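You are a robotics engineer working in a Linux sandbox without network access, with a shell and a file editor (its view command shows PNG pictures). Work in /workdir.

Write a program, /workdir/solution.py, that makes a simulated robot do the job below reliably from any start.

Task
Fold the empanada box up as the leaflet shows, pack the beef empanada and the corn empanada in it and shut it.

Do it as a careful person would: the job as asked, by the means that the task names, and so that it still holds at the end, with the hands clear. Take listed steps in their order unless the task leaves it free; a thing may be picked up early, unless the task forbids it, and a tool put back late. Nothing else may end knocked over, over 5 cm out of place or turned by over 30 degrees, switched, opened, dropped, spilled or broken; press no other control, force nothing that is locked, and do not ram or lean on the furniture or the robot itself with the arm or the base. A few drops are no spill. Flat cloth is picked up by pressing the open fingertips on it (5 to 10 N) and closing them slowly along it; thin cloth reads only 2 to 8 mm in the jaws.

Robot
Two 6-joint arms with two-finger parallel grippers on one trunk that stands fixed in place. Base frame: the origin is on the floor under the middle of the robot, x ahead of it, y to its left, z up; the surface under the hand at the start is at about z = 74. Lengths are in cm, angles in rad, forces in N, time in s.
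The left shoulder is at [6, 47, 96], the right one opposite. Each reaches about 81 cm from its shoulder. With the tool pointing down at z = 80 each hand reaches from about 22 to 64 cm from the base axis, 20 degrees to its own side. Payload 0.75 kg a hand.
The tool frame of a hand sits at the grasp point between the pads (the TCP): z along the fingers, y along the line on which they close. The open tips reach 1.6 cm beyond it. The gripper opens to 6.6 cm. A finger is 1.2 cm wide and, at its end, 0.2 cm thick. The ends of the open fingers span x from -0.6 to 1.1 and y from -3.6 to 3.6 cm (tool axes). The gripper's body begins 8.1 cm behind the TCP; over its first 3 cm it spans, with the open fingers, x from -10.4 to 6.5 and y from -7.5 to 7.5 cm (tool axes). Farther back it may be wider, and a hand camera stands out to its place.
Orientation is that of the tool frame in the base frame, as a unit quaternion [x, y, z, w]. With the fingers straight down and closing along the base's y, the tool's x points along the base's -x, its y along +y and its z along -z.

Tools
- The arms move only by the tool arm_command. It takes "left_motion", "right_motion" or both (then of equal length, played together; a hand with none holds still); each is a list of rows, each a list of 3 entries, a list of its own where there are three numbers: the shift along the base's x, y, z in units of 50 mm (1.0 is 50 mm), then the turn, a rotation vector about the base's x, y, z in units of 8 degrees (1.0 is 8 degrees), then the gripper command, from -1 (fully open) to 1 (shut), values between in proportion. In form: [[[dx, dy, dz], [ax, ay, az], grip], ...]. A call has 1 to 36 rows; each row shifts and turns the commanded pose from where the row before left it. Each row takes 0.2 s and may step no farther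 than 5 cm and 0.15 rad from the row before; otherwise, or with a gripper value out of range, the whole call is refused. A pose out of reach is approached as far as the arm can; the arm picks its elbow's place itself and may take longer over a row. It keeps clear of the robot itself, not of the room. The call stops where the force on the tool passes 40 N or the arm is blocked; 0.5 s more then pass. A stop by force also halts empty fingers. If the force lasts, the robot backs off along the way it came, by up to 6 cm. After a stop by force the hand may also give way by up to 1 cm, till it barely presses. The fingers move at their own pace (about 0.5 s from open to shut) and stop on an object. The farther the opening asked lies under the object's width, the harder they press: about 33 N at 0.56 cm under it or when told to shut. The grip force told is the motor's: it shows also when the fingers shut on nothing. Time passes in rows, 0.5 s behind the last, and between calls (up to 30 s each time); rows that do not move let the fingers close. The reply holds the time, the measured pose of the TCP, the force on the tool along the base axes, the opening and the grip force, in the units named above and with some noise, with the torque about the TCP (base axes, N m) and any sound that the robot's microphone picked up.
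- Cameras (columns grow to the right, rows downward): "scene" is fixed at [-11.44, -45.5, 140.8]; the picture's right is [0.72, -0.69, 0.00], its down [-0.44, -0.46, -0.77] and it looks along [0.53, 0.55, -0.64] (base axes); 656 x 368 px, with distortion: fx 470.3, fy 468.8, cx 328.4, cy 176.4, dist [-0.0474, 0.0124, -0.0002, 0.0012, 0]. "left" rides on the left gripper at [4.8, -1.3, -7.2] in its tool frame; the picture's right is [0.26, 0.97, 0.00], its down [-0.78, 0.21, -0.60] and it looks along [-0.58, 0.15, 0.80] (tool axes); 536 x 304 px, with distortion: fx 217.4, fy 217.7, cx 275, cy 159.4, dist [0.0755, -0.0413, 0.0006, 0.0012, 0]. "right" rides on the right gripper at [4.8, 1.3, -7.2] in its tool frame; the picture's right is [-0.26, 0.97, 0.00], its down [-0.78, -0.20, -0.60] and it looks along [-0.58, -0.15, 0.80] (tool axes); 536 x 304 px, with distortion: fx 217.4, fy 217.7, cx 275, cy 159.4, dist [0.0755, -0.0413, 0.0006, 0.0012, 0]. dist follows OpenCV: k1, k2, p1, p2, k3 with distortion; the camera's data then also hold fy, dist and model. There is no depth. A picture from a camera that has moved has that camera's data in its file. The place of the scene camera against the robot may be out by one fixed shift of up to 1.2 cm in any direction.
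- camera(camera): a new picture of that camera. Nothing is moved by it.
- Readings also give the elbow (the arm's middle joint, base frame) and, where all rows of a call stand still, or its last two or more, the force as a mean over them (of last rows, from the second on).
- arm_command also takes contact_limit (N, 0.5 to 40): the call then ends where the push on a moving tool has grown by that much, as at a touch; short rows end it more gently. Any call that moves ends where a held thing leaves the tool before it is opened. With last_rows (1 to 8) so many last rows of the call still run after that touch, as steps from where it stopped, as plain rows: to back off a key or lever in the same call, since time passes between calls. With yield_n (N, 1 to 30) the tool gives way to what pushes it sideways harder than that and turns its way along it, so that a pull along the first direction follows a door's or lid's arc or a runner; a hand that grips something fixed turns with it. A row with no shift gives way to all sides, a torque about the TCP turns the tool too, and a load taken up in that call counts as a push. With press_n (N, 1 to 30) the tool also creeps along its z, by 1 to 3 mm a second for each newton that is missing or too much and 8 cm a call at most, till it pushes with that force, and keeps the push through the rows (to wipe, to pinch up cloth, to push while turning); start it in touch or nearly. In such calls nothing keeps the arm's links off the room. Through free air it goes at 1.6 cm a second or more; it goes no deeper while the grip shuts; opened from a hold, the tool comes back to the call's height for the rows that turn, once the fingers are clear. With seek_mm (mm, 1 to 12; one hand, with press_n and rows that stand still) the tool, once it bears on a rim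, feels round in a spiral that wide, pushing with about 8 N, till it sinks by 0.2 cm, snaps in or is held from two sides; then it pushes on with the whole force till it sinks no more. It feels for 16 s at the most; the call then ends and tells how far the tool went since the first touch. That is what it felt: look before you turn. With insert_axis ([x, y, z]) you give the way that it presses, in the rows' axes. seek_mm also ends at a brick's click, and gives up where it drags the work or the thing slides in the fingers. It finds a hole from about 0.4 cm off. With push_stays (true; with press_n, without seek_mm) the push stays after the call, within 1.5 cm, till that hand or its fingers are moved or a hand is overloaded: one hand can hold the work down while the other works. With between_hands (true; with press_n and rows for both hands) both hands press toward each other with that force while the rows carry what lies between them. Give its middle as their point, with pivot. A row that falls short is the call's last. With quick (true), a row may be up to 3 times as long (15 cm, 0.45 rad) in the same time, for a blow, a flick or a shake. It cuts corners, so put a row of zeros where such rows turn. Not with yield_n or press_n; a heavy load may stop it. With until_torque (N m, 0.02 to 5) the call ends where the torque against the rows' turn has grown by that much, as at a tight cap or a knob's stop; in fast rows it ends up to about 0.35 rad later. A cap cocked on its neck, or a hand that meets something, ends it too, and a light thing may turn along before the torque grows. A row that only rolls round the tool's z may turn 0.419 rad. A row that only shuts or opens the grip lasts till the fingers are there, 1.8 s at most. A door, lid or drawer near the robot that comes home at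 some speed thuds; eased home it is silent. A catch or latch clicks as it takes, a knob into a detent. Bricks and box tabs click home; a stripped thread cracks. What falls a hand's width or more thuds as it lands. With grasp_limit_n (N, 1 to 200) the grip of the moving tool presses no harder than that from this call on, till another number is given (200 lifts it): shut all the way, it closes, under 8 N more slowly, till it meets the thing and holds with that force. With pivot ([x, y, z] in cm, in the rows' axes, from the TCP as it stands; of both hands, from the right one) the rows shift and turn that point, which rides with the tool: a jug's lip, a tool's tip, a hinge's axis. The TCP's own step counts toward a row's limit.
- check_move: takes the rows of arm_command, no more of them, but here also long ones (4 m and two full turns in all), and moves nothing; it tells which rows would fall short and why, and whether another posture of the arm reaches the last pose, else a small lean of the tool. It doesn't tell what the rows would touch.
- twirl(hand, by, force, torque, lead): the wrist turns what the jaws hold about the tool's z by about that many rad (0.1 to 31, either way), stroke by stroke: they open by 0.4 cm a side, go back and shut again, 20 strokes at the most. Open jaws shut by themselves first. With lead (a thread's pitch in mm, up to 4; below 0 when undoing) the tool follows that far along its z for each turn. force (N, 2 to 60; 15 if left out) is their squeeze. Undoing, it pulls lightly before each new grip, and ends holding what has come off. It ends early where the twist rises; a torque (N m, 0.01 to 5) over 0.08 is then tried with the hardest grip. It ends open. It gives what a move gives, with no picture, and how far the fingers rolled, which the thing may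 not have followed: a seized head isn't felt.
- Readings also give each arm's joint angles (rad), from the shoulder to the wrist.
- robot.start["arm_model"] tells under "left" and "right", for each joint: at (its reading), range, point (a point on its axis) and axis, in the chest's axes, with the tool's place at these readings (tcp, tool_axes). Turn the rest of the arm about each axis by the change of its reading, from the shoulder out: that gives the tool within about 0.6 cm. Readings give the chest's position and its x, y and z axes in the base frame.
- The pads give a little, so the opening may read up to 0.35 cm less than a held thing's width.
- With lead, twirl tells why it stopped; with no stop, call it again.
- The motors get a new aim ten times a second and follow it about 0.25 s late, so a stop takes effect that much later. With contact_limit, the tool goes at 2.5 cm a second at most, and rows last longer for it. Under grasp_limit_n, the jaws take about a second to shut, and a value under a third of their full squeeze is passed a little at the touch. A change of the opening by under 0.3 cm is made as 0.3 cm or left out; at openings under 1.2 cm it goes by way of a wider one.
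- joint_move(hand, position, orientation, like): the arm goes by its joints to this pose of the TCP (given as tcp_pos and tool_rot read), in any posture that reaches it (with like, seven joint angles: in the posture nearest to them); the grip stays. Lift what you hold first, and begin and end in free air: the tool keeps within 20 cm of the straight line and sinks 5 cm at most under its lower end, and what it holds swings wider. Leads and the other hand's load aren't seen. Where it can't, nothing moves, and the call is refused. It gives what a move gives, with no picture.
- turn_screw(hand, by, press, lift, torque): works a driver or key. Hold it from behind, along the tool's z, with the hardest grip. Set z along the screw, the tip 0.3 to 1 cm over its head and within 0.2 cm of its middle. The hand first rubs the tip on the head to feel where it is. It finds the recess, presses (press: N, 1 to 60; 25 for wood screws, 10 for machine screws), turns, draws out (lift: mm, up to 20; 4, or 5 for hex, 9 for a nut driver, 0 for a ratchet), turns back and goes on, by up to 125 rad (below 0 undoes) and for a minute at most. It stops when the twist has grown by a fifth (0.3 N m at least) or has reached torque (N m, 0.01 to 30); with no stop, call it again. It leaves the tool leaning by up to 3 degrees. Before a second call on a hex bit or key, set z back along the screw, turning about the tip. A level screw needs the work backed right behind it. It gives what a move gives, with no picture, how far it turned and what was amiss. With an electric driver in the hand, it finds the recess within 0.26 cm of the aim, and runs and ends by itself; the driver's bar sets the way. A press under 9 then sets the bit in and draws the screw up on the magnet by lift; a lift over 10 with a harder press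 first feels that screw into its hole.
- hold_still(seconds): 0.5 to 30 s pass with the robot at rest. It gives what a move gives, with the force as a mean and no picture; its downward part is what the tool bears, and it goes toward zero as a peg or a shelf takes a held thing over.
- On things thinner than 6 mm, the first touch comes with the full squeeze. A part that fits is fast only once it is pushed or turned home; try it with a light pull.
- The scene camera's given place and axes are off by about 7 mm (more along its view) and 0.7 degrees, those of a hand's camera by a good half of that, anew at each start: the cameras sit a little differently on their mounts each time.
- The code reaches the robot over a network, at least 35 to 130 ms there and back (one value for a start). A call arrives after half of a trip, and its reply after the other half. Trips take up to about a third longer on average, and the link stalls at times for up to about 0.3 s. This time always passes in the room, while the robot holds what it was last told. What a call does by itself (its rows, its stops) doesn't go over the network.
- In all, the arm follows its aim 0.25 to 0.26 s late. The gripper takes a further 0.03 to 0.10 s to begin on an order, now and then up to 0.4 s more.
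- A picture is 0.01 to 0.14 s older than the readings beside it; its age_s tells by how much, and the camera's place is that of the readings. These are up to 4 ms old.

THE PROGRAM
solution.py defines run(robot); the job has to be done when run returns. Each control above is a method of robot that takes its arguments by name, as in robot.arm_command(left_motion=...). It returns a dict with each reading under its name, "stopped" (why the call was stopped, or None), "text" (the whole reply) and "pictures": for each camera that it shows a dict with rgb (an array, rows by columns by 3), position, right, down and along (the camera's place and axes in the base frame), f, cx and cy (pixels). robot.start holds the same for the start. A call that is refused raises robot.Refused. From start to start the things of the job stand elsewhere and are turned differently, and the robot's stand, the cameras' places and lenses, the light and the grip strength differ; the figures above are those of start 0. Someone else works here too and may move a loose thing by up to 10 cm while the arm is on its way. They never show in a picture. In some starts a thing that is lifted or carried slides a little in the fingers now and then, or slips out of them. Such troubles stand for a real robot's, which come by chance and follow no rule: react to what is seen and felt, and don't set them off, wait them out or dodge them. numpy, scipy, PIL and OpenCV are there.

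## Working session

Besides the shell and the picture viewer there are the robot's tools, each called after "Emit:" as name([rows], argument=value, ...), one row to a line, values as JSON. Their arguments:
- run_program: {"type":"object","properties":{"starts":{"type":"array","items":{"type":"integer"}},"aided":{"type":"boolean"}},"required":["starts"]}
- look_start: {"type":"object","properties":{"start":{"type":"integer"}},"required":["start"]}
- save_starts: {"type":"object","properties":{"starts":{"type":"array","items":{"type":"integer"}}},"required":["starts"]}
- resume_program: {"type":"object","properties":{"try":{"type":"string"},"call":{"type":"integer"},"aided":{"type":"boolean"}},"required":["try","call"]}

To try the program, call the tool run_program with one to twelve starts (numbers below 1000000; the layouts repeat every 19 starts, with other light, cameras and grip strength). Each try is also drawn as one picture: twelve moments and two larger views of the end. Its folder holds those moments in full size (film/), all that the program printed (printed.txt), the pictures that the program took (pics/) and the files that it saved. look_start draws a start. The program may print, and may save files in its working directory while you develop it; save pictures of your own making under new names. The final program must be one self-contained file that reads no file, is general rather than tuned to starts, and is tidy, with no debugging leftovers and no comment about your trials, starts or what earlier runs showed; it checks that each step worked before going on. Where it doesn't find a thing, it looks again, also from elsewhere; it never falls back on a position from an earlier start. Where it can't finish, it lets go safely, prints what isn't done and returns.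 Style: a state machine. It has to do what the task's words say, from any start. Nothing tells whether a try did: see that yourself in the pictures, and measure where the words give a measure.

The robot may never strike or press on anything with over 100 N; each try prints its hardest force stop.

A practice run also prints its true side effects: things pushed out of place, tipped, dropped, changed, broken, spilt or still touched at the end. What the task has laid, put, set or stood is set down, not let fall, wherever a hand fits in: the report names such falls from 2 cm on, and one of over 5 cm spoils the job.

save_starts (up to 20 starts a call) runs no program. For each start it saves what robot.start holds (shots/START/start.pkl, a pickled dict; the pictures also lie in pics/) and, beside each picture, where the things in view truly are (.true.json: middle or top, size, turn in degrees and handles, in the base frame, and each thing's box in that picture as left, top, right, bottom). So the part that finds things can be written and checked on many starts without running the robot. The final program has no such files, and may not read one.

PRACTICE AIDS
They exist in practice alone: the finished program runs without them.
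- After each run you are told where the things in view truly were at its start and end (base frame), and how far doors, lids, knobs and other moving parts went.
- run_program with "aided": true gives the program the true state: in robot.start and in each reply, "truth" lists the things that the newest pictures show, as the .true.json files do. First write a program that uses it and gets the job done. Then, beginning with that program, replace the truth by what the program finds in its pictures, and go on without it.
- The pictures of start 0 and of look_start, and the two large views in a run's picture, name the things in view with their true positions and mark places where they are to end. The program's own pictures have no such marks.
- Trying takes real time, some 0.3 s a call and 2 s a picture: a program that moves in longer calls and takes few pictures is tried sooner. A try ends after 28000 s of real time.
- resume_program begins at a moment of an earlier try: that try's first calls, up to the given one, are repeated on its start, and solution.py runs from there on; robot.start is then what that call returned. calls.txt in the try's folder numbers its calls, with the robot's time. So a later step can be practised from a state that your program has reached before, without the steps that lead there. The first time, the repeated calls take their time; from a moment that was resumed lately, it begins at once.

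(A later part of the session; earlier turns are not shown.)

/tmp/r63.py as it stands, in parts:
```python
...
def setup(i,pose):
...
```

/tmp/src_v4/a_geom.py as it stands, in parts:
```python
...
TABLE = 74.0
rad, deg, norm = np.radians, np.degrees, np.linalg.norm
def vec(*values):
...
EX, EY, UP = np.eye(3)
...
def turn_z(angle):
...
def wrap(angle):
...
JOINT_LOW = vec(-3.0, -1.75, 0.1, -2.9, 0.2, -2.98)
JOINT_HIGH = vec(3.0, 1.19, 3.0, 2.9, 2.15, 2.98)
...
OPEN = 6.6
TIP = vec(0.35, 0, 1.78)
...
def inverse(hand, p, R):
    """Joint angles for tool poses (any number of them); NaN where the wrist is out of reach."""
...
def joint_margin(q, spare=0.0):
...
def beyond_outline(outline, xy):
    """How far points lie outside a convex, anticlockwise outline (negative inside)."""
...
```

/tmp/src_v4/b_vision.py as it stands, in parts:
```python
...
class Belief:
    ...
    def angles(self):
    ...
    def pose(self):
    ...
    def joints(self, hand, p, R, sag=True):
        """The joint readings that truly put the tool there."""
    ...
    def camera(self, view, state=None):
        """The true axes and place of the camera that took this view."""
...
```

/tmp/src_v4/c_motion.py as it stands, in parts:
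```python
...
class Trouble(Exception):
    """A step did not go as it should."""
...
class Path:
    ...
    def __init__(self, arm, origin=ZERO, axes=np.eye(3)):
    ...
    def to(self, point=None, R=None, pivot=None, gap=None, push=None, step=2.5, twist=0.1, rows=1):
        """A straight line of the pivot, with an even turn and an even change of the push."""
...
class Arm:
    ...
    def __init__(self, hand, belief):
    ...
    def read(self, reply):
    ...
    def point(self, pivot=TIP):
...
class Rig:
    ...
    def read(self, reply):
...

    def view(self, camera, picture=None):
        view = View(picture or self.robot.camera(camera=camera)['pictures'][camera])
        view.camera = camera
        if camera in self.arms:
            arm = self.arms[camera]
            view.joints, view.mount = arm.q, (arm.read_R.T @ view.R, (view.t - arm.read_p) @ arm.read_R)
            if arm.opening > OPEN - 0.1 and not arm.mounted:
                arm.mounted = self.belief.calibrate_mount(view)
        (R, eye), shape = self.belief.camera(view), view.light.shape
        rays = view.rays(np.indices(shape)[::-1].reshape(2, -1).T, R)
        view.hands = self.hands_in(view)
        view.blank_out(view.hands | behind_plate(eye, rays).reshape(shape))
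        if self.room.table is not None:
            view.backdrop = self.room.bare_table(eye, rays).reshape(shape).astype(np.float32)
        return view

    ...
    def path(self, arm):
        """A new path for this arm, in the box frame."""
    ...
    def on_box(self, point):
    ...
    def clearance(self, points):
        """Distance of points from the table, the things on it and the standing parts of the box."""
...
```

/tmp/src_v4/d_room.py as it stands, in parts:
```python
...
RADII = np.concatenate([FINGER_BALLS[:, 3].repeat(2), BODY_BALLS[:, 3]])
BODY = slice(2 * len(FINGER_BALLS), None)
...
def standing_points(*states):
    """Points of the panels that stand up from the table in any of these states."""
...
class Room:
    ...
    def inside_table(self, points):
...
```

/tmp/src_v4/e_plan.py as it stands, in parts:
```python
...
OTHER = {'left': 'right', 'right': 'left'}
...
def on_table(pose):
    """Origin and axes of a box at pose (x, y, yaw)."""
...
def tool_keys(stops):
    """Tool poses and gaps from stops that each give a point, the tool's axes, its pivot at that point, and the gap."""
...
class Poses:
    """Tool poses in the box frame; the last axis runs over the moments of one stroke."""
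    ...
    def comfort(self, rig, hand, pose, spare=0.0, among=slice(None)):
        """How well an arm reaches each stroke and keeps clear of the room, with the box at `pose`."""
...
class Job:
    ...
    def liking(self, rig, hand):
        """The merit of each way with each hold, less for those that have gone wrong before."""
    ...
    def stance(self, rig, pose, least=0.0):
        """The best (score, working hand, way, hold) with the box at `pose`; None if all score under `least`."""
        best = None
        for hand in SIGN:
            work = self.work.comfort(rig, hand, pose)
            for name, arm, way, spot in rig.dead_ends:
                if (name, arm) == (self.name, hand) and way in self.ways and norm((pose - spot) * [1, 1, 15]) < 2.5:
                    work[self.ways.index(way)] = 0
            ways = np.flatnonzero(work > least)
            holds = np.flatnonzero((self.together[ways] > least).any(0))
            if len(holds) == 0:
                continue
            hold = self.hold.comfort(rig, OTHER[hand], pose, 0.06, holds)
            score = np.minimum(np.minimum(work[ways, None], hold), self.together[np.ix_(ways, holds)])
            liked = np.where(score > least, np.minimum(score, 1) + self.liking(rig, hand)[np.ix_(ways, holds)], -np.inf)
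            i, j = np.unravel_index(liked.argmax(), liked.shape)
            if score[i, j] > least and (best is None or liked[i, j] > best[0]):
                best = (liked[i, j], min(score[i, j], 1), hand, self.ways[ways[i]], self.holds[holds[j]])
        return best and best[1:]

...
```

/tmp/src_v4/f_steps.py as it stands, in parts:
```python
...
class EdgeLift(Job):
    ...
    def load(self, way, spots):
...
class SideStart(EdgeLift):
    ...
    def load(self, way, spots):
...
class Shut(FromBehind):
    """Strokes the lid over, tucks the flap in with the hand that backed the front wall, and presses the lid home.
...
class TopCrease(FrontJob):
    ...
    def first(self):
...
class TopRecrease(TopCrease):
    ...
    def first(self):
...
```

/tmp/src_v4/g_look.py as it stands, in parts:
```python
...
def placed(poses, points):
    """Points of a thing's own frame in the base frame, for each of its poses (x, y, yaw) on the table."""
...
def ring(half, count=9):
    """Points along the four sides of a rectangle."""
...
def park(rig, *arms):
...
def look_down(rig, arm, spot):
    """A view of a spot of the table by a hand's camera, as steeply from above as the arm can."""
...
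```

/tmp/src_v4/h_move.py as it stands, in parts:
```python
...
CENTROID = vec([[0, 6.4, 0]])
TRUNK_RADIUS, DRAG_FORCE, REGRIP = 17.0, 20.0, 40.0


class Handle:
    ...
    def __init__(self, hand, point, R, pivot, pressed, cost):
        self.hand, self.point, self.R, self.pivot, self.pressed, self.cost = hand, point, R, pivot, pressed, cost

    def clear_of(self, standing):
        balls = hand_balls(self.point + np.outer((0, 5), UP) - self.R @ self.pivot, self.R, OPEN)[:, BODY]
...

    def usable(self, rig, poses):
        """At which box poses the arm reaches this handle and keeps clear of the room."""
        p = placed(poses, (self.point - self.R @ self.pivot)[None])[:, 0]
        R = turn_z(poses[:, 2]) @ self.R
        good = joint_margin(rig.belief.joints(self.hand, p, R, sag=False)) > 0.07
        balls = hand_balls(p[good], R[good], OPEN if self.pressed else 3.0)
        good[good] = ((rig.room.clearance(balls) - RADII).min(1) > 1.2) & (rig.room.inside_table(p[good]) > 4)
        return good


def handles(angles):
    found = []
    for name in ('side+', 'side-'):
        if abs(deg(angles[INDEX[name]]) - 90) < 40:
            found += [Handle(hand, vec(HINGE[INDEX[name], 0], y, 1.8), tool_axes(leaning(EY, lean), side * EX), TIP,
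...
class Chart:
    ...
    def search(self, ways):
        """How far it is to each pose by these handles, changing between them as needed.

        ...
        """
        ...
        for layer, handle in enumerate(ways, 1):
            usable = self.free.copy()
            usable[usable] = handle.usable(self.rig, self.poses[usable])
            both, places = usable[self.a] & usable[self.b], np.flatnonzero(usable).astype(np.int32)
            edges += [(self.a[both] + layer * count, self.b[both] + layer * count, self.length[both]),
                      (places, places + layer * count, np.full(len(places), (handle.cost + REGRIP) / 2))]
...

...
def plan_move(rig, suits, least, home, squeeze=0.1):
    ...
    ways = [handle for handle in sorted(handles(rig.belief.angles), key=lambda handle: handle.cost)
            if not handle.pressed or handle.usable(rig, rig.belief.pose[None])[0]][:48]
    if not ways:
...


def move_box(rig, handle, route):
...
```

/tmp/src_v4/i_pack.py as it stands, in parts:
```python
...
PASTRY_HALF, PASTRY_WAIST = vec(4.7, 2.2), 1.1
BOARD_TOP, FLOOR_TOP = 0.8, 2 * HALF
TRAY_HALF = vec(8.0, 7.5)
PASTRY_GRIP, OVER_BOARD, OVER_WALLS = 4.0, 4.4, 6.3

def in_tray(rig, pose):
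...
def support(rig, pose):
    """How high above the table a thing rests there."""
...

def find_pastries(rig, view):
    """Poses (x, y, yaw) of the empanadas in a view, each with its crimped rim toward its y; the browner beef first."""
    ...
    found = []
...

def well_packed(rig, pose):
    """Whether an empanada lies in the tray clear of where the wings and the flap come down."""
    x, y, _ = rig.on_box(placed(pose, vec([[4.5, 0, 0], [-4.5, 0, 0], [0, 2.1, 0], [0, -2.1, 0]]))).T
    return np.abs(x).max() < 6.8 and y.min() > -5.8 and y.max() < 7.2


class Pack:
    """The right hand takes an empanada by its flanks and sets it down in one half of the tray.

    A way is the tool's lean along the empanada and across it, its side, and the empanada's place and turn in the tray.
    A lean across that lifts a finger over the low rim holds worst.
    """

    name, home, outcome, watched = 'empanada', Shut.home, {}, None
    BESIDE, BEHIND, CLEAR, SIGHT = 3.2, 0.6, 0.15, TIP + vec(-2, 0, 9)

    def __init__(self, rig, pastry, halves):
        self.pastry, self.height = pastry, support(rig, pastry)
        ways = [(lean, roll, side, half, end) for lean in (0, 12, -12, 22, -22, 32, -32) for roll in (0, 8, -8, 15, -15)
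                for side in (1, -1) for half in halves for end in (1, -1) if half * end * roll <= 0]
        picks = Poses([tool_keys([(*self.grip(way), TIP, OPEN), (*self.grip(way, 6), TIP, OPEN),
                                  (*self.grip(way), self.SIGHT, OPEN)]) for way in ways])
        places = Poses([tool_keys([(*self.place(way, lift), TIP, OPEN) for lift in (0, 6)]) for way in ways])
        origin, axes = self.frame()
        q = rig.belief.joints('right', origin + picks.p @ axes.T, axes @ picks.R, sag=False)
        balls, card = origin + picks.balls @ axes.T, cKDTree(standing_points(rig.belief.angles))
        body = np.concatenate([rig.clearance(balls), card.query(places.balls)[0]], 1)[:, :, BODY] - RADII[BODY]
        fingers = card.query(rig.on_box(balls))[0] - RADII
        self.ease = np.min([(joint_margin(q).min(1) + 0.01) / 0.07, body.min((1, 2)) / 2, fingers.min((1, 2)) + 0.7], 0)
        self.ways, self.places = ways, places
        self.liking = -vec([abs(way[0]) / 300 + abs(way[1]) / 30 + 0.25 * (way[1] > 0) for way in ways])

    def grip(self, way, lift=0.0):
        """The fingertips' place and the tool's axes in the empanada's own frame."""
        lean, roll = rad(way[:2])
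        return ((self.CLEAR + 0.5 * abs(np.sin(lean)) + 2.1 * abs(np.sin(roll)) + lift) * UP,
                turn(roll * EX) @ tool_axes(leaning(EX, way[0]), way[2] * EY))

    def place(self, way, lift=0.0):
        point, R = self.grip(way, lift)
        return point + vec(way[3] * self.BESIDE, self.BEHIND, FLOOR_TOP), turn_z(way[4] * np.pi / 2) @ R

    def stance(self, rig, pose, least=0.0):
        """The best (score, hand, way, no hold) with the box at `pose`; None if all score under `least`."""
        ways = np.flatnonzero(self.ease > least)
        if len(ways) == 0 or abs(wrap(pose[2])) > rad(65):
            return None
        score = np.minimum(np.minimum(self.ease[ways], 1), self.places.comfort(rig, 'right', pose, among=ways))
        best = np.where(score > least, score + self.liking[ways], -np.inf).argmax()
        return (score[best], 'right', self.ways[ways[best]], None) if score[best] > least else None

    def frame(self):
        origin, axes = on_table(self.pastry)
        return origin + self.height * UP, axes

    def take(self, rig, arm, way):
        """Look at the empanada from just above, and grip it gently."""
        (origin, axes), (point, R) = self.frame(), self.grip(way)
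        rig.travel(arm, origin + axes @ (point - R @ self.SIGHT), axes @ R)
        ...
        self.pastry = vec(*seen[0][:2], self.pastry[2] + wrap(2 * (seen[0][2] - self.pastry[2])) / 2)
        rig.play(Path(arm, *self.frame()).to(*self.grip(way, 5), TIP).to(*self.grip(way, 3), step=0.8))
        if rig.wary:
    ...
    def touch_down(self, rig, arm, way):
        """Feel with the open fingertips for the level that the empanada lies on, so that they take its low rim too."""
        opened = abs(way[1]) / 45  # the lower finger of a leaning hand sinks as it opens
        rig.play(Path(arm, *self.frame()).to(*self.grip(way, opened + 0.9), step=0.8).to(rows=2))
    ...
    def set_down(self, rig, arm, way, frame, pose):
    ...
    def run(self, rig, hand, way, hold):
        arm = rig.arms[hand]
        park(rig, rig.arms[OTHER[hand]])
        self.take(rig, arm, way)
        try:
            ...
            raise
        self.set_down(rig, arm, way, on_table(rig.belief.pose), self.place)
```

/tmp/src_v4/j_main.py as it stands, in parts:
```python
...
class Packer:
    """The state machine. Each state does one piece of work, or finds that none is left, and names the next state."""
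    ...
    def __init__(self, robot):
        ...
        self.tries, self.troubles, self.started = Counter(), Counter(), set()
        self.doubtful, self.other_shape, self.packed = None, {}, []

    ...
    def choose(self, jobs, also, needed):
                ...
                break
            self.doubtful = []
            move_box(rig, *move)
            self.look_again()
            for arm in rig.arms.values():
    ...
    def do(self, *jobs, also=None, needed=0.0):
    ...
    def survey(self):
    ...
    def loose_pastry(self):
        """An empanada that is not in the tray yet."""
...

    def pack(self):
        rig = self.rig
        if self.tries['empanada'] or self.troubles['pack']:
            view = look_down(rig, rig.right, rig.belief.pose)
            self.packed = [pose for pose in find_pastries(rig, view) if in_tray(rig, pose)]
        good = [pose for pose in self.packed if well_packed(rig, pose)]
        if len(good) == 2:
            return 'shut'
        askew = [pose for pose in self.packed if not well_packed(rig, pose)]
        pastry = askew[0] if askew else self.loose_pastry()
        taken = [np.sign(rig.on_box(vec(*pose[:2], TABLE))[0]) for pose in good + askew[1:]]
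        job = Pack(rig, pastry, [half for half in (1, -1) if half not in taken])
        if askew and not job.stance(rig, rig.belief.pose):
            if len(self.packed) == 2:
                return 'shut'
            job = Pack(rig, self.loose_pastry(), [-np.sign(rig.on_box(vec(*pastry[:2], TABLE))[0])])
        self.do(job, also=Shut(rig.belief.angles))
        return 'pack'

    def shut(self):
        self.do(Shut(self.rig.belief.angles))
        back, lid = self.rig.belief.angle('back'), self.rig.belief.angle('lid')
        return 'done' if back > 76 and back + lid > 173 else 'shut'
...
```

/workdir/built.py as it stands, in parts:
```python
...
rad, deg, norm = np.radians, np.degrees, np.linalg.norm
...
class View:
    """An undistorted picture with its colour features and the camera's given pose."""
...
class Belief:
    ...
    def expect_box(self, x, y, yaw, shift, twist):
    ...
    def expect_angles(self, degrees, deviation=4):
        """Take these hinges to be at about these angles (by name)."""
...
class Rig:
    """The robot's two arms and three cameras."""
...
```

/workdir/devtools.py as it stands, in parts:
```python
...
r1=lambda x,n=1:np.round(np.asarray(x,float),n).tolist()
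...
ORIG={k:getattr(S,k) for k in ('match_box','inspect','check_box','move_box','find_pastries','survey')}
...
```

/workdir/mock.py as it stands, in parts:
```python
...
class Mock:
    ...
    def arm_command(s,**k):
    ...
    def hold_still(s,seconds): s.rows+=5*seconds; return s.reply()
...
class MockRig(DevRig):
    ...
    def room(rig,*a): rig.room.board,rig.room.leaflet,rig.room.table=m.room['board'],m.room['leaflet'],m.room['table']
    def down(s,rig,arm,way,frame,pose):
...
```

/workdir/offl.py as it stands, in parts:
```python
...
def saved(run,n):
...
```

```bash
cd /workdir; cat > /tmp/r63c.py <<'E'
import sys,json; sys.path.insert(0,'/workdir'); sys.path.insert(0,'/tmp')
from r63 import *
M=np.array([[0.26,0.97,0],[-0.78,0.21,-0.60],[-0.58,0.15,0.80]])
for n in (497,511,525,539,597):
    try: c=json.load(open(f'/workdir/runs/091_start63/pics/{n}_left.json'))
    except OSError: continue
    R=np.array([c['right'],c['down'],c['along']]).T@np.linalg.inv(M).T; U,_,V=np.linalg.svd(R); R=U@V; p=vec(c['position'])-R@vec(4.8,-1.3,-7.2)
    B=turn_z(rad(-155)); print(n,r1((p+R@TIP-vec(38.6,6.5,74))@B),r1((B.T@R)[:,0],2),r1((B.T@R)[:,2],2),'q',r1(inverse('left',p,R),2))
print(JOINT_LOW,JOINT_HIGH)
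m,p=setup(6,vec(38.6,6.5,rad(-155))); b=p.rig.belief
hs=[h for h in S.handles(b.angles) if h.hand=='left' and h.point[0]<0]
for h in hs: print(r1(h.point),r1(h.R[:,0],2),r1(b.joints('left',placed(b.pose,(h.point-h.R@h.pivot)[None])[0],turn_z(b.pose[2])@h.R,sag=False),2))
E
python3 /tmp/r63c.py; sed -n 96,120p src/a_geom.py; grep -n "def joints" -A12 src/b_vision.py
```

```text
497 [-8.5, 3.5, 7.3] [-0.0, 0.9, 0.43] [0.01, 0.43, -0.9] q [0.69, 0.67, 1.43, 0.32, 0.67, 2.48]
511 [-8.6, 3.6, 7.3] [-0.0, 0.9, 0.43] [0.01, 0.43, -0.9] q [0.69, 0.67, 1.43, 0.31, 0.67, 2.49]
525 [-8.5, 3.6, 7.3] [-0.01, 0.9, 0.43] [0.01, 0.43, -0.9] q [0.69, 0.67, 1.43, 0.32, 0.67, 2.49]
539 [-8.6, 3.6, 7.4] [0.0, 0.9, 0.43] [0.01, 0.43, -0.9] q [0.69, 0.67, 1.43, 0.32, 0.67, 2.48]
597 [-8.4, 3.6, 7.3] [-0.0, 0.9, 0.43] [0.01, 0.43, -0.9] q [0.69, 0.67, 1.43, 0.32, 0.67, 2.48]
[-3.   -1.75  0.1  -2.9   0.2  -2.98] [3.   1.19 3.   2.9  2.15 2.98]
[-8.2, 3.5, 1.8] [-0.0, 0.91, 0.42] [0.7, 0.77, 1.47, 0.37, 0.54, 2.43]
[-8.2, 3.5, 1.8] [0.0, -0.91, -0.42] [0.71, 0.78, 1.43, 0.36, 0.56, -0.69]
[-8.2, -3.5, 1.8] [-0.0, 1.0, 0.0] [0.72, 0.79, 1.35, 0.02, 1.02, 2.71]
[-8.2, -3.5, 1.8] [-0.0, 0.91, 0.42] [0.63, 0.62, 1.78, 0.55, 0.42, 2.18]
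[-8.2, -3.5, 1.8] [0.0, -0.91, -0.42] [0.64, 0.63, 1.76, 0.52, 0.43, -0.93]
[-8.2, -3.5, 1.8] [0.0, 0.91, -0.42] [0.78, 1.2, 0.59, -0.13, 1.78, 2.78]
    tool = rolled @ turn_y(q[4]) @ turn_z(s * q[5])
    points = vec(base, base, elbow, wrist, wrist, wrist)
    axes = vec(s * UP, waist[:, 1], waist[:, 1], s * forearm[:, 2], rolled[:, 1], s * tool[:, 2])
    return wrist + tool[:, 2] * HAND_LENGTH, tool, points, axes


def inverse(hand, p, R):
    """Joint angles for tool poses (any number of them); NaN where the wrist is out of reach."""
    s = SIGN[hand]
    w = p - R[..., 2] * HAND_LENGTH - shoulder(hand)
    heading, level = np.arctan2(w[..., 1], w[..., 0]), np.hypot(w[..., 0], w[..., 1])
    span, slope = np.hypot(level, w[..., 2]), np.arctan2(level, w[..., 2])
    with np.errstate(invalid='ignore'):
        upper = slope - np.arccos((UPPER_ARM**2 + span**2 - FOREARM**2) / (2 * UPPER_ARM * span))
        fore = slope + np.arccos((FOREARM**2 + span**2 - UPPER_ARM**2) / (2 * FOREARM * span))
    c, n = np.cos(heading)[..., None], np.sin(heading)[..., None]
    outward, across = c * R[..., 0, :] + n * R[..., 1, :], c * R[..., 1, :] - n * R[..., 0, :]
    c, n = np.cos(fore)[..., None], np.sin(fore)[..., None]
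    normal, along = c * outward - n * R[..., 2, :], n * outward + c * R[..., 2, :]
    return np.stack([s * heading, upper - ELBOW_BEND, fore - upper + ELBOW_BEND,
                     s * np.arctan2(across[..., 2], normal[..., 2]),
                     np.arccos(np.clip(along[..., 2], -1, 1)),
                     s * np.arctan2(along[..., 1], -along[..., 0])], -1)


278:    def joints(self, hand, p, R, sag=True):
279-        """The joint readings that truly put the tool there."""
280-        base = self.mean[self.ARM[hand] + self.BASE]
281-        q = inverse(hand, shoulder(hand) + (p - shoulder(hand) - base[:3]) @ turn(base[3:]), turn(-base[3:]) @ R)
282-        if sag and np.isfinite(q).all():
283-            return q - self.joint_errors(hand, q, self.mean)
284-        return q - self.mean[self.ARM[hand] + self.OFFSETS]
285-
286-    def camera(self, view, state=None):
287-        """The true axes and place of the camera that took this view."""
288-        state = self.mean if state is None else state
289-        if view.camera == 'scene':
290-            return turn(state[self.SCENE[3:]]) @ view.R, view.t + state[self.SCENE[:3]]
```

```bash
cd /workdir; python3 - <<'E'
import sys; sys.path.insert(0,'/tmp'); from ed import sub
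sub('h_move.py','''self.pivot, self.pressed, self.cost = hand, point, R, pivot, pressed, cost
''','''self.pivot, self.pressed, self.cost = hand, point, R, pivot, pressed, cost
        self.way = (*point, *R.ravel())
''')
sub('h_move.py','''    def usable(self, rig, poses):
        """At which box poses the arm reaches this handle and keeps clear of the room."""
        p = placed(poses, (self.point - self.R @ self.pivot)[None])[:, 0]
        R = turn_z(poses[:, 2]) @ self.R
        good = joint_margin(rig.belief.joints(self.hand, p, R, sag=False)) > 0.07
''','''    def usable(self, rig, poses):
        """At which box poses the arm reaches this handle and keeps clear of the room, and its joint angles."""
        p = placed(poses, (self.point - self.R @ self.pivot)[None])[:, 0]
        R = turn_z(poses[:, 2]) @ self.R
        q = rig.belief.joints(self.hand, p, R, sag=False)
        good = joint_margin(q) > 0.07
''')
sub('h_move.py','''(rig.room.inside_table(p[good]) > 4)
        return good
''','''(rig.room.inside_table(p[good]) > 4)
        return good, q

    def worth_trying(self, rig):
        here = rig.belief.pose
        return ((not self.pressed or self.usable(rig, here[None])[0][0])
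                and self.way not in rig.dead_ways('move', self.hand, here))
''')
sub('h_move.py','''            usable = self.free.copy()
            usable[usable] = handle.usable(self.rig, self.poses[usable])
            both, places = usable[self.a] & usable[self.b], np.flatnonzero(usable).astype(np.int32)
''','''            usable, q = self.free.copy(), np.zeros((count, 6), np.float32)
            usable[self.free], q[self.free] = handle.usable(self.rig, self.poses[self.free])
            both, places = usable[self.a] & usable[self.b], np.flatnonzero(usable).astype(np.int32)
            both[both] = np.abs(q[self.a[both]] - q[self.b[both]]).max(1) < JOINT_STEP
''')
sub('h_move.py','''TRUNK_RADIUS, DRAG_FORCE, REGRIP = 17.0, 20.0, 40.0
''','''TRUNK_RADIUS, DRAG_FORCE, REGRIP = 17.0, 20.0, 40.0
JOINT_STEP = 0.6  # neighbouring box poses that differ by more in a joint have a flip of the wrist between them
''')
sub('h_move.py','''            if not handle.pressed or handle.usable(rig, rig.belief.pose[None])[0]][:48]''','''            if handle.worth_trying(rig)][:48]''')
sub('c_motion.py','''    def view(self, camera, picture=None):
''','''    def dead_ways(self, name, hand, pose):
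        """The ways of doing a step that have proved out of this hand's reach with the box at about this pose."""
        return [way for step, arm, way, spot in self.dead_ends
                if (step, arm) == (name, hand) and norm((pose - spot) * [1, 1, 15]) < 2.5]

    def view(self, camera, picture=None):
''')
sub('e_plan.py','''            for name, arm, way, spot in rig.dead_ends:
                if (name, arm) == (self.name, hand) and way in self.ways and norm((pose - spot) * [1, 1, 15]) < 2.5:
                    work[self.ways.index(way)] = 0
''','''            work[[self.ways.index(way) for way in rig.dead_ways(self.name, hand, pose) if way in self.ways]] = 0
''')
sub('j_main.py','''            self.doubtful = []
            move_box(rig, *move)
''','''            self.doubtful, (handle, route) = [], move
            try:
                move_box(rig, handle, route)
            except NoWay:
                rig.dead_ends.append(('move', handle.hand, handle.way, route[0]))
                raise
''')
# packing
s=open('src/i_pack.py').read()
a=s.index('def find_pastries'); b=s.index('def well_packed')
s=s[:a]+'''def outlines(mask):
    contours = cv2.findContours(mask, cv2.RETR_EXTERNAL, cv2.CHAIN_APPROX_NONE)[0]
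    return [contour for contour in contours if len(contour) >= 30]


def filled(view, contour):
    return cv2.drawContours(np.zeros_like(view.pastry), [contour], 0, 1, -1) > 0


def pastry_pose(rig, view, contour):
    """The pose (x, y, yaw) of the empanada with this outline, its crimped rim toward its y; None if it is not one."""
    R, eye = rig.belief.camera(view)
    rays, height = view.rays(contour[:, 0], R), BOARD_TOP
    if rays[:, 2].max() > -0.2:
        return None
    for _ in range(2):
        rim = (eye + rays * (TABLE + height + PASTRY_WAIST - eye[2]) / rays[:, 2:])[:, :2]
        moments = cv2.moments(cv2.convexHull(rim.astype(np.float32)))
        yaw = 0.5 * np.arctan2(2 * moments['mu11'], moments['mu20'] - moments['mu02'])
        axes = turn_z(yaw)[:2, :2]
        low, high = (rim @ axes).min(0), (rim @ axes).max(0)
        bulk = vec(moments['m10'], moments['m01']) @ axes[:, 1] - moments['m00'] * (low + high)[1] / 2
        pose = vec(*axes @ (low + high) / 2, yaw + np.pi * (bulk > 0))
        height = support(rig, pose)
    sized = (np.abs(high - low - 2 * PASTRY_HALF) < (2.4, 1.7)).all()
    return pose if sized and rig.room.inside_table(pose) > 0 else None


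def parted(view, contour):
    """The outlines of a browner and a yellower empanada that touch; none if the patch is of one colour."""
    inside, pink = filled(view, contour) & (view.pastry > 0), cv2.medianBlur(view.pink.astype(np.float32), 5)
    low, high = np.percentile(pink[inside], (15, 85))
    if high - low < 0.07:
        return []
    halves = [(inside & (side * (pink - (low + high) / 2) > 0)).astype(np.uint8) for side in (1, -1)]
    return [part for half in halves for part in outlines(cv2.morphologyEx(half, cv2.MORPH_OPEN, np.ones((3, 3))))]


def find_pastries(rig, view):
    """Poses of the empanadas in a view, the browner beef first."""
    parts = [part for whole in outlines(view.pastry)
             for part in (parted(view, whole) if pastry_pose(rig, view, whole) is None else [whole])]
    parts.sort(key=lambda part: -np.median(view.pink[filled(view, part)]))
    return [pose for part in parts for pose in [pastry_pose(rig, view, part)] if pose is not None]


def gap_between(pastry, other):
    """About how far apart two empanadas lie; negative where one is on the other."""
    oval = ring(PASTRY_HALF) / np.hypot(*(ring(PASTRY_HALF)[:, :2] / PASTRY_HALF).T)[:, None]
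    return beyond_outline(placed(other, oval)[cv2.convexHull(oval[:, :2].astype(np.float32), returnPoints=False)[:, 0], :2],
                          placed(pastry, oval)[:, :2]).min()


'''+s[b:]
a=s.index('def gap_between'); b=s.index('def well_packed')
s=s[:a]+'''def beyond_pastry(points, pastry):
    """The least level distance of points from an empanada; negative if one is over it."""
    return beyond_outline(placed(pastry, PASTRY_OVAL)[:, :2], points[..., :2]).min()


def tray_place(rig, half):
    """The pose of an empanada that lies as it should in one half of the tray."""
    return vec(*placed(rig.belief.pose, vec([[half * BESIDE, BEHIND, 0]]))[0, :2], rig.belief.pose[2] + np.pi / 2)


'''+s[b:]
open('src/i_pack.py','w').write(s)
sub('i_pack.py','''TRAY_HALF = vec(8.0, 7.5)
''','''PASTRY_OVAL = turn_z(rad(np.arange(0, 360, 20))) @ EX * vec(*PASTRY_HALF, 0)
TRAY_HALF, BESIDE, BEHIND = vec(8.0, 7.5), 3.2, 0.6
''')
sub('i_pack.py','''    BESIDE, BEHIND, CLEAR, SIGHT = 3.2, 0.6, 0.15, TIP + vec(-2, 0, 9)
''','''    CLEAR, SIGHT, NARROW = 0.15, TIP + vec(-2, 0, 9), 5.7
''')
sub('i_pack.py','way[3] * self.BESIDE, self.BEHIND, FLOOR_TOP','way[3] * BESIDE, BEHIND, FLOOR_TOP')
sub('i_pack.py','''    def __init__(self, rig, pastry, halves):
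        self.pastry, self.height = pastry, support(rig, pastry)
''','''    def __init__(self, rig, pastry, others):
        self.pastry, self.height, self.half = pastry, support(rig, pastry), None
        self.gap = self.NARROW if in_tray(rig, pastry) else OPEN
        tips = placed(pastry, vec([[x, y * self.gap / 2, 0] for x in (-0.6, 0.6) for y in (1, -1)]))
        self.possible = all(beyond_pastry(tips, other) > 0 for other in others)
        halves = [half for half in (1, -1)
                  if all(beyond_pastry(placed(tray_place(rig, half), PASTRY_OVAL), other) > 0 for other in others)]
        self.possible &= bool(halves)
''')
sub('i_pack.py','for half in halves for end in','for half in halves or [1] for end in')
sub('i_pack.py','''tool_keys([(*self.grip(way), TIP, OPEN), (*self.grip(way, 6), TIP, OPEN),''','''tool_keys([(*self.grip(way), TIP, self.gap), (*self.grip(way, 6), TIP, self.gap),''')
sub('i_pack.py','''        if len(ways) == 0 or abs(wrap(pose[2])) > rad(65):''','''        if not self.possible or len(ways) == 0 or abs(wrap(pose[2])) > rad(65):''')
sub('i_pack.py','''.to(*self.grip(way, 5), TIP).to(*self.grip(way, 3), step=0.8))''','''.to(*self.grip(way, 5), TIP, self.gap).to(*self.grip(way, 3), step=0.8))''')
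sub('i_pack.py','''opened = abs(way[1]) / 45  # the''','''opened = abs(way[1]) * (self.gap - 4.2) / 108  # the''')
sub('i_pack.py','''        self.set_down(rig, arm, way, on_table(rig.belief.pose), self.place)
''','''        self.set_down(rig, arm, way, on_table(rig.belief.pose), self.place)
        self.half = way[3]
''')
s=open('src/j_main.py').read(); a=s.index('    def pack(self):'); b=s.index('    def shut(self):')
s=s[:a]+'''    def pack(self):
        """An empanada that has slipped into the tray is taken up again and laid in its half, if the fingers fit."""
        rig, packed, good = self.rig, [], []
        if self.tries['empanada'] or self.troubles['pack']:
            view = look_down(rig, rig.right, rig.belief.pose)
            packed = [pose for pose in find_pastries(rig, view) if in_tray(rig, pose)]
        for half in self.laid:
            place = tray_place(rig, half)
            good += sorted((k for k, pose in enumerate(packed) if lies_well(rig, pose, place)),
                           key=lambda k: norm((packed[k] - place)[:2]))[:1]
        jobs = [Pack(rig, pose, packed[:k] + packed[k + 1:]) for k, pose in enumerate(packed) if k not in good]
        jobs = [job for job in jobs if job.stance(rig, rig.belief.pose)]
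        if not jobs and len(packed) >= 2:
            if len(good) < 2 and beyond_pastry(placed(packed[0], PASTRY_OVAL), packed[1]) < -1:
                raise Trouble('one empanada lies on the other')
            return 'shut'
        job = jobs[0] if jobs else Pack(rig, self.loose_pastry(), packed)
        self.do(job, also=Shut(rig.belief.angles))
        self.laid.add(job.half)
        return 'pack'

'''+s[b:]
open('src/j_main.py','w').write(s)
sub('j_main.py','self.doubtful, self.other_shape, self.packed = None, {}, []','self.doubtful, self.other_shape, self.laid = None, {}, set()')
sub('i_pack.py','''def well_packed(rig, pose):
    """Whether an empanada lies in the tray clear of where the wings and the flap come down."""
''','''def lies_well(rig, pose, place):
    """Whether an empanada lies about at a place in the tray, clear of where the wings and the flap come down."""
''')
sub('i_pack.py','''    return np.abs(x).max() < 6.8 and y.min() > -5.8 and y.max() < 7.2
''','''    return (np.abs(x).max() < 6.8 and y.min() > -5.8 and y.max() < 7.2
            and norm((pose - place)[:2]) < 2.8 and abs(np.sin(pose[2] - place[2])) < 0.6)
''')
E
grep -n "def beyond_outline" -A8 src/*.py | cut -c1-140; python3 /tmp/unused.py; python3 build.py
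cat > /tmp/rfeas.py <<'E'
import sys,json; sys.path.insert(0,'/workdir'); sys.path.insert(0,'/tmp')
from r63 import *
m,p=setup(17,vec(35.5,9.4,rad(-2))); rig=p.rig; b=rig.belief
def ev(x,y,a,others=()):
    pose=vec(*placed(b.pose,vec([[x,y,0]]))[0,:2],b.pose[2]+rad(a)); j=Pack(rig,pose,list(others)); s=j.stance(rig,b.pose); return s
print('74:',ev(1.1,-2.9,-2),'58:',ev(-1.4,-1.2,-77))
print('gap test',beyond_pastry(placed(tray_place(rig,1),PASTRY_OVAL),tray_place(rig,-1)),beyond_pastry(placed(tray_place(rig,1)+[-1,0,0],PASTRY_OVAL),tray_place(rig,1)))
for a in (0,45,90,135,180,225,270,315):
    print(a,' | '.join(' '.join('%4.1f'%((ev(x,y,a) or (0,))[0]) for x in (-3,0,3)) for y in (-3.5,-2,0,2)))
E
timeout 120 python3 /tmp/rfeas.py
```

```text
src/a_geom.py:201:def beyond_outline(outline, xy):
src/a_geom.py-202-    """How far points lie outside a convex, anticlockwise outline (negative inside)."""
src/a_geom.py-203-    edges = np.roll(outline, -1, 0) - outline
src/a_geom.py-204-    normals = unit(np.column_stack([edges[:, 1], -edges[:, 0]]))
src/a_geom.py-205-    return (xy @ normals.T - (outline * normals).sum(1)).max(-1)
src/a_geom.py-206-
src/a_geom.py-207-
src/a_geom.py-208-def first_panel(frames, eye, rays, skip=None):
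src/a_geom.py-209-    """The first panel that each ray meets (-1 for none), and how far along the ray."""
once: []
attr never read: set()
undefined: set()
2820 lines; long: []
74: None 58: (np.float64(1.0), 'right', (-22, 0, 1, -1, -1), None)
gap test 2.066845886745007 -0.9910564916494664
0  0.1  0.0  0.0 |  0.0  0.0  0.0 |  0.8  0.8  0.7 |  0.5  0.6  0.8
45  0.1  0.1  0.2 |  0.2  1.0  1.0 |  0.4  1.0  1.0 |  0.9  1.0  0.5
90  0.3  0.4  0.3 |  1.0  1.0  1.0 |  1.0  1.0  1.0 |  1.0  1.0  1.0
135  0.1  0.1  0.0 |  0.2  0.0  0.0 |  0.8  0.7  0.4 |  1.0  1.0  0.0
180  0.1  0.0  0.0 |  0.0  0.0  0.0 |  0.8  0.8  0.7 |  0.5  0.6  0.8
225  0.1  0.1  0.2 |  0.2  0.3  0.3 |  0.8  1.0  1.0 |  0.9  1.0  1.0
270  0.3  0.4  0.3 |  1.0  1.0  1.0 |  1.0  1.0  1.0 |  1.0  1.0  1.0
315  0.1  0.1  0.0 |  0.2  0.0  0.0 |  0.8  0.7  0.4 |  1.0  1.0  0.0
```

```bash
cd /workdir; python3 - <<'E'
s=open('src/i_pack.py').read()
a=s.index('class Pack:'); b=s.index('    def grip(self, way, lift=0.0):')
s=s[:a]+'''class Pack:
    """A hand takes an empanada by its flanks and sets it down in one half of the tray, clear of the other one.

    A way is the tool's lean along the empanada and across it, its side, and the empanada's place and turn in the tray.
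    A lean across that lifts a finger over the low rim holds worst.
    """

    name, home, outcome, watched = 'empanada', Shut.home, {}, None
    CLEAR, SIGHT, NARROW = 0.15, TIP + vec(-2, 0, 9), 5.7

    def __init__(self, rig, pastry, others):
        self.pastry, self.height, self.half = pastry, support(rig, pastry), None
        self.inside = in_tray(rig, pastry)
        self.gap, self.hands = (self.NARROW, ('right', 'left')) if self.inside else (OPEN, ('right',))
        self.spot, self.skew = rig.on_box(vec(*pastry[:2], TABLE)), pastry[2] - rig.belief.pose[2]
        ways = [(lean, roll, side, half, end) for lean in (0, 12, -12, 22, -22, 32, -32) for roll in (0, 8, -8, 15, -15)
                for side in (1, -1) for half in (1, -1) for end in (1, -1) if half * end * roll <= 0]
        picks = Poses([tool_keys([(*self.grip(way), TIP, self.gap), (*self.grip(way, 6), TIP, self.gap),
                                  (*self.grip(way), self.SIGHT, OPEN)]) for way in ways])
        places = Poses([tool_keys([(*self.place(way, lift), TIP, OPEN) for lift in (0, 6)]) for way in ways])
        origin, axes = self.frame()
        balls, card = origin + picks.balls @ axes.T, cKDTree(standing_points(rig.belief.angles))
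        body = np.concatenate([rig.clearance(balls), card.query(places.balls)[0]], 1)[:, :, BODY] - RADII[BODY]
        fingers = card.query(rig.on_box(balls))[0] - RADII
        tips = placed(pastry, vec([[x, y * self.gap / 2, 0] for x in (-0.6, 0.6) for y in (1, -1)]))
        free = {half: all(beyond_pastry(np.vstack([tips, placed(tray_place(rig, half), PASTRY_OVAL)]), other) > 0
                          for other in others) for half in (1, -1)}
        self.ease = np.min([[free[way[3]] for way in ways], body.min((1, 2)) / 2, fingers.min((1, 2)) + 0.7], 0)
        self.ways, self.picks, self.places = ways, picks, places
        self.liking = -vec([abs(way[0]) / 300 + abs(way[1]) / 30 + 0.25 * (way[1] > 0) for way in ways])

    def pastry_at(self, pose):
        """Where the empanada is with the box at `pose`."""
        return vec(*placed(pose, self.spot[None])[0, :2], pose[2] + self.skew) if self.inside else self.pastry

'''+s[b:]
a=s.index('    def stance(self, rig, pose, least=0.0):'); b=s.index('    def frame(self):')
s=s[:a]+'''    def stance(self, rig, pose, least=0.0):
        """The best (score, hand, way, no hold) with the box at `pose`; None if all score under `least`."""
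        ways, options = np.flatnonzero(self.ease > least), []
        if len(ways) == 0 or abs(wrap(pose[2])) > rad(65):
            return None
        origin, axes = on_table(self.pastry_at(pose))
        p, R = origin + self.height * UP + self.picks.p[ways] @ axes.T, axes @ self.picks.R[ways]
        for hand in self.hands:
            reach = (joint_margin(rig.belief.joints(hand, p, R, sag=False)).min(1) + 0.01) / 0.07
            score = np.min([self.ease[ways], reach, self.places.comfort(rig, hand, pose, among=ways)], 0)
            liked = np.where(score > least, score + self.liking[ways], -np.inf)
            best = liked.argmax()
            options += [(liked[best], score[best], hand, self.ways[ways[best]], None)] if score[best] > least else []
        return max(options, key=lambda option: option[0])[1:] if options else None

'''+s[b:]
s=s.replace('''        arm = rig.arms[hand]
        park(rig, rig.arms[OTHER[hand]])
        self.take(''','''        arm, self.pastry = rig.arms[hand], self.pastry_at(rig.belief.pose)
        park(rig, rig.arms[OTHER[hand]])
        self.take(''')
open('src/i_pack.py','w').write(s)
E
python3 /tmp/unused.py; python3 build.py; sed -i "s/'%4.1f'%((ev(x,y,a) or (0,))\[0\])/'%4.1f%s'%(ev(x,y,a) or (0,'-'))[:1].__add__(((ev(x,y,a) or (0,'-'))[1][0],))/" /tmp/rfeas.py; timeout 200 python3 /tmp/rfeas.py & (timeout 200 python3 mock.py 6 | cut -c1-260); wait
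```

```text
once: []
attr never read: set()
undefined: set()
2829 lines; long: []
74: (np.float64(0.5730037614162855), 'left', (0, -8, 1, -1, -1), None) 58: (np.float64(1.0), 'left', (0, 0, 1, 1, -1), None)
gap test 2.066845886745007 -0.9910564916494664
0  0.4l  0.3l  0.4l |  1.0l  1.0l  1.0l |  1.0l  1.0l  1.0l |  0.7l  0.5l  0.7l
45  1.0l  1.0l  1.0l |  1.0l  1.0l  0.9l |  1.0l  1.0l  1.0l |  0.6l  1.0l  1.0l
90  1.0l  1.0l  1.0l |  1.0l  1.0l  1.0l |  1.0l  1.0l  1.0l |  1.0l  1.0l  1.0l
135  1.0l  0.7l  0.6l |  0.9l  1.0l  1.0l |  1.0l  1.0l  1.0l |  1.0l  1.0l  1.0l
180  0.4l  0.3l  0.4l |  1.0l  1.0l  1.0l |  1.0l  1.0l  1.0l |  1.0l  1.0l  1.0l
225  0.6l  0.7l  1.0l |  1.0l  1.0l  0.9l |  1.0l  1.0l  1.0l |  1.0l  1.0l  1.0l
270  1.0l  1.0l  1.0l |  1.0l  1.0l  1.0l |  1.0l  1.0l  1.0l |  1.0l  1.0l  1.0l
315  1.0l  1.0l  1.0l |  0.9l  1.0l  1.0l |  1.0l  1.0l  1.0l |  1.0l  1.0l  0.5l
6 done 1306s 581c 125p cpu72 M Sil0.7 Fol0.5 M Sil0.5 M Fol0.6 Eal0.8 Eal0.8 Eal0.6 M Eal0.9 M Lil1.0 M Tol0.1 Frl0.4 M Wir1.0 Wir1.0 M Wir1.0 Wir0.9 M Flr1.0 M Bal1.0 M Par1.0 Par1.0 Shl1.0
```

```bash
cd /workdir; python3 - <<'E'
import sys; sys.path.insert(0,'/tmp'); from ed import sub
sub('j_main.py','''        for half in self.laid:
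            place = tray_place(rig, half)
            good += sorted((k for k, pose in enumerate(packed) if lies_well(rig, pose, place)),
                           key=lambda k: norm((packed[k] - place)[:2]))[:1]
''','''        for half in self.laid:
            good += sorted((k for k, pose in enumerate(packed) if lies_well(rig, pose, half, len(packed) == 1)),
                           key=lambda k: norm((packed[k] - tray_place(rig, half))[:2]))[:1]
''')
s=open('src/i_pack.py').read(); a=s.index('def lies_well'); b=s.index('class Pack:')
open('src/i_pack.py','w').write(s[:a]+'''def lies_well(rig, pose, half, first):
    """Whether an empanada lies in its half, clear of where the wings, the flap and, if first, the other one come down."""
    x, y, _ = rig.on_box(placed(pose, vec([[4.5, 0, 0], [-4.5, 0, 0], [0, 2.1, 0], [0, -2.1, 0]]))).T
    room = beyond_pastry(placed(tray_place(rig, -half), PASTRY_OVAL), pose) > 0.4
    return np.abs(x).max() < 6.8 and y.min() > -5.8 and y.max() < 7.2 and half * x.mean() > 0.5 and (room or not first)


'''.replace("Whether an empanada lies in its half, clear of where the wings, the flap and, if first, the other one come down.","Whether an empanada lies in its half, clear of the wings' and flap's way and, if first, of the other half.")+s[b:])
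E
python3 /tmp/unused.py; python3 build.py; cat > /tmp/rl.py <<'E'
import sys,json; sys.path.insert(0,'/workdir')
from offl import *
for d in sorted(glob.glob('/workdir/runs/071_*')+glob.glob('/workdir/runs/066_*')):
    o=[]
    for f in sorted(glob.glob(d+'/v*_right.pkl'))[-9:]:
        try: g,v=saved(d.split('/')[-1]+'/../'+d.split('/')[-1][:-1]+'['+d[-1]+']/../'+d.split('/')[-1],int(os.path.basename(f)[1:4]))
        except Exception as e: continue
        if g.right.opening<6.4: continue
        P=[p for p in ORIG['find_pastries'](g,v) if in_tray(g,p)]
        if P: o.append(' '.join(f"{r1(g.on_box(vec(*p[:2],74))[:2])}{'ok' if lies_well(g,p,np.sign(g.on_box(vec(*p[:2],74))[0]),len(P)==1) else 'BAD'}" for p in P))
    if o: print(d[-11:],' | '.join(o))
st=pickle.load(open('/workdir/shots/17/start.pkl','rb'))
class Rb: start=st
for n in (529,556,574,610):
    g=Rig(Rb); g.room.table=vec([[10,-50],[80,-50],[80,60],[10,60]]); g.belief.expect_box(35.5,9.4,0,1,.1)
    c=json.load(open(f'/workdir/runs/091_start74/pics/{n}_right.json')); c['rgb']=cv2.imread(f'/workdir/runs/091_start74/pics/{n}_right.png')[:,:,::-1].copy()
    v=View(c); g.belief.camera=lambda view:(view.R,view.t); P=ORIG['find_pastries'](g,v)
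    print(n,[(r1(p[:2]),round(deg(p[2]))) for p in P],len(P)>1 and beyond_pastry(placed(P[0],PASTRY_OVAL),P[1]))
E
timeout 200 python3 /tmp/rl.py 2>&1 | tail -22 | cut -c1-220
cat > dev58.py <<'E'
import sys; sys.path.insert(0,'/workdir')
import built as B, numpy as np, traceback
A={'side+':89.5,'side-':89.5,'front':89.4,'top':80.3,'inner':98.6,'back':44,'lid':45,'flap':35,'wing+':96,'wing-':96,'front ear+':89.6,'front ear-':89.6,'back ear+':90,'back ear-':88}
def run(robot):
    robot.arm_command(right_motion=[[[0,0,0],[0,0,0],0.0]]*2+[[[0,-0.3,0.5],[0,0,0],0.0]]*7+[[[0,0,0],[0,0,0],-1.0]]*3)
    pics={c:robot.camera(camera=c)['pictures'][c] for c in ('scene','left','right')}
    start=dict(robot.hold_still(seconds=0.5),pictures=pics)
    class Proxy:
        Refused=robot.Refused
        def __getattr__(s,k): return getattr(robot,k)
    r=Proxy(); r.start=start
    p=B.Packer(r); g=p.rig; g.belief.expect_angles(A,2); B.ANYWHERE=(B.vec(34,11,0),(8,8,0.4))
    B.survey(g); print('box',np.round(g.belief.pose,2))
    R=B.Pack.run
    def spy(s,rig,hand,way,hold): print('PACK',hand,way,np.round(s.spot,1),round(np.degrees(s.skew)),s.inside); R(s,rig,hand,way,hold); print(' laid; height',round(s.height,2))
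    B.Pack.run=spy
    p.state='pack'; p.troubles['pack']=1; p.doubtful=[]; p.run()
E
cp dev58.py solution.py
```

```text
once: []
attr never read: set()
undefined: set()
2828 lines; long: []
    P=[p for p in ORIG['find_pastries'](g,v) if in_tray(g,p)]
                  ~~~~~~~~~~~~~~~~~~~~~^^^^^
  File "/workdir/src/i_pack.py", line 69, in find_pastries
    for part in (parted(view, whole) if pastry_pose(rig, view, whole) is None else [whole])]
                                        ~~~~~~~~~~~^^^^^^^^^^^^^^^^^^
  File "/workdir/src/i_pack.py", line 53, in pastry_pose
    return pose if sized and rig.room.inside_table(pose) > 0 else None
                             ~~~~~~~~~~~~~~~~~~~~~^^^^^^
  File "/workdir/src/d_room.py", line 97, in inside_table
    return -beyond_outline(self.table, points[..., :2])
            ~~~~~~~~~~~~~~^^^^^^^^^^^^^^^^^^^^^^^^^^^^^
  File "/workdir/src/a_geom.py", line 203, in beyond_outline
    edges = np.roll(outline, -1, 0) - outline
            ~~~~~~~^^^^^^^^^^^^^^^^
    axis = normalize_axis_tuple(axis, a.ndim, allow_duplicate=True)
    axis = tuple(normalize_axis_index(ax, ndim, argname) for ax in axis)
    axis = tuple(normalize_axis_index(ax, ndim, argname) for ax in axis)
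                 ~~~~~~~~~~~~~~~~~~~~^^^^^^^^^^^^^^^^^^^
numpy.exceptions.AxisError: axis 0 is out of bounds for array of dimension 0
```

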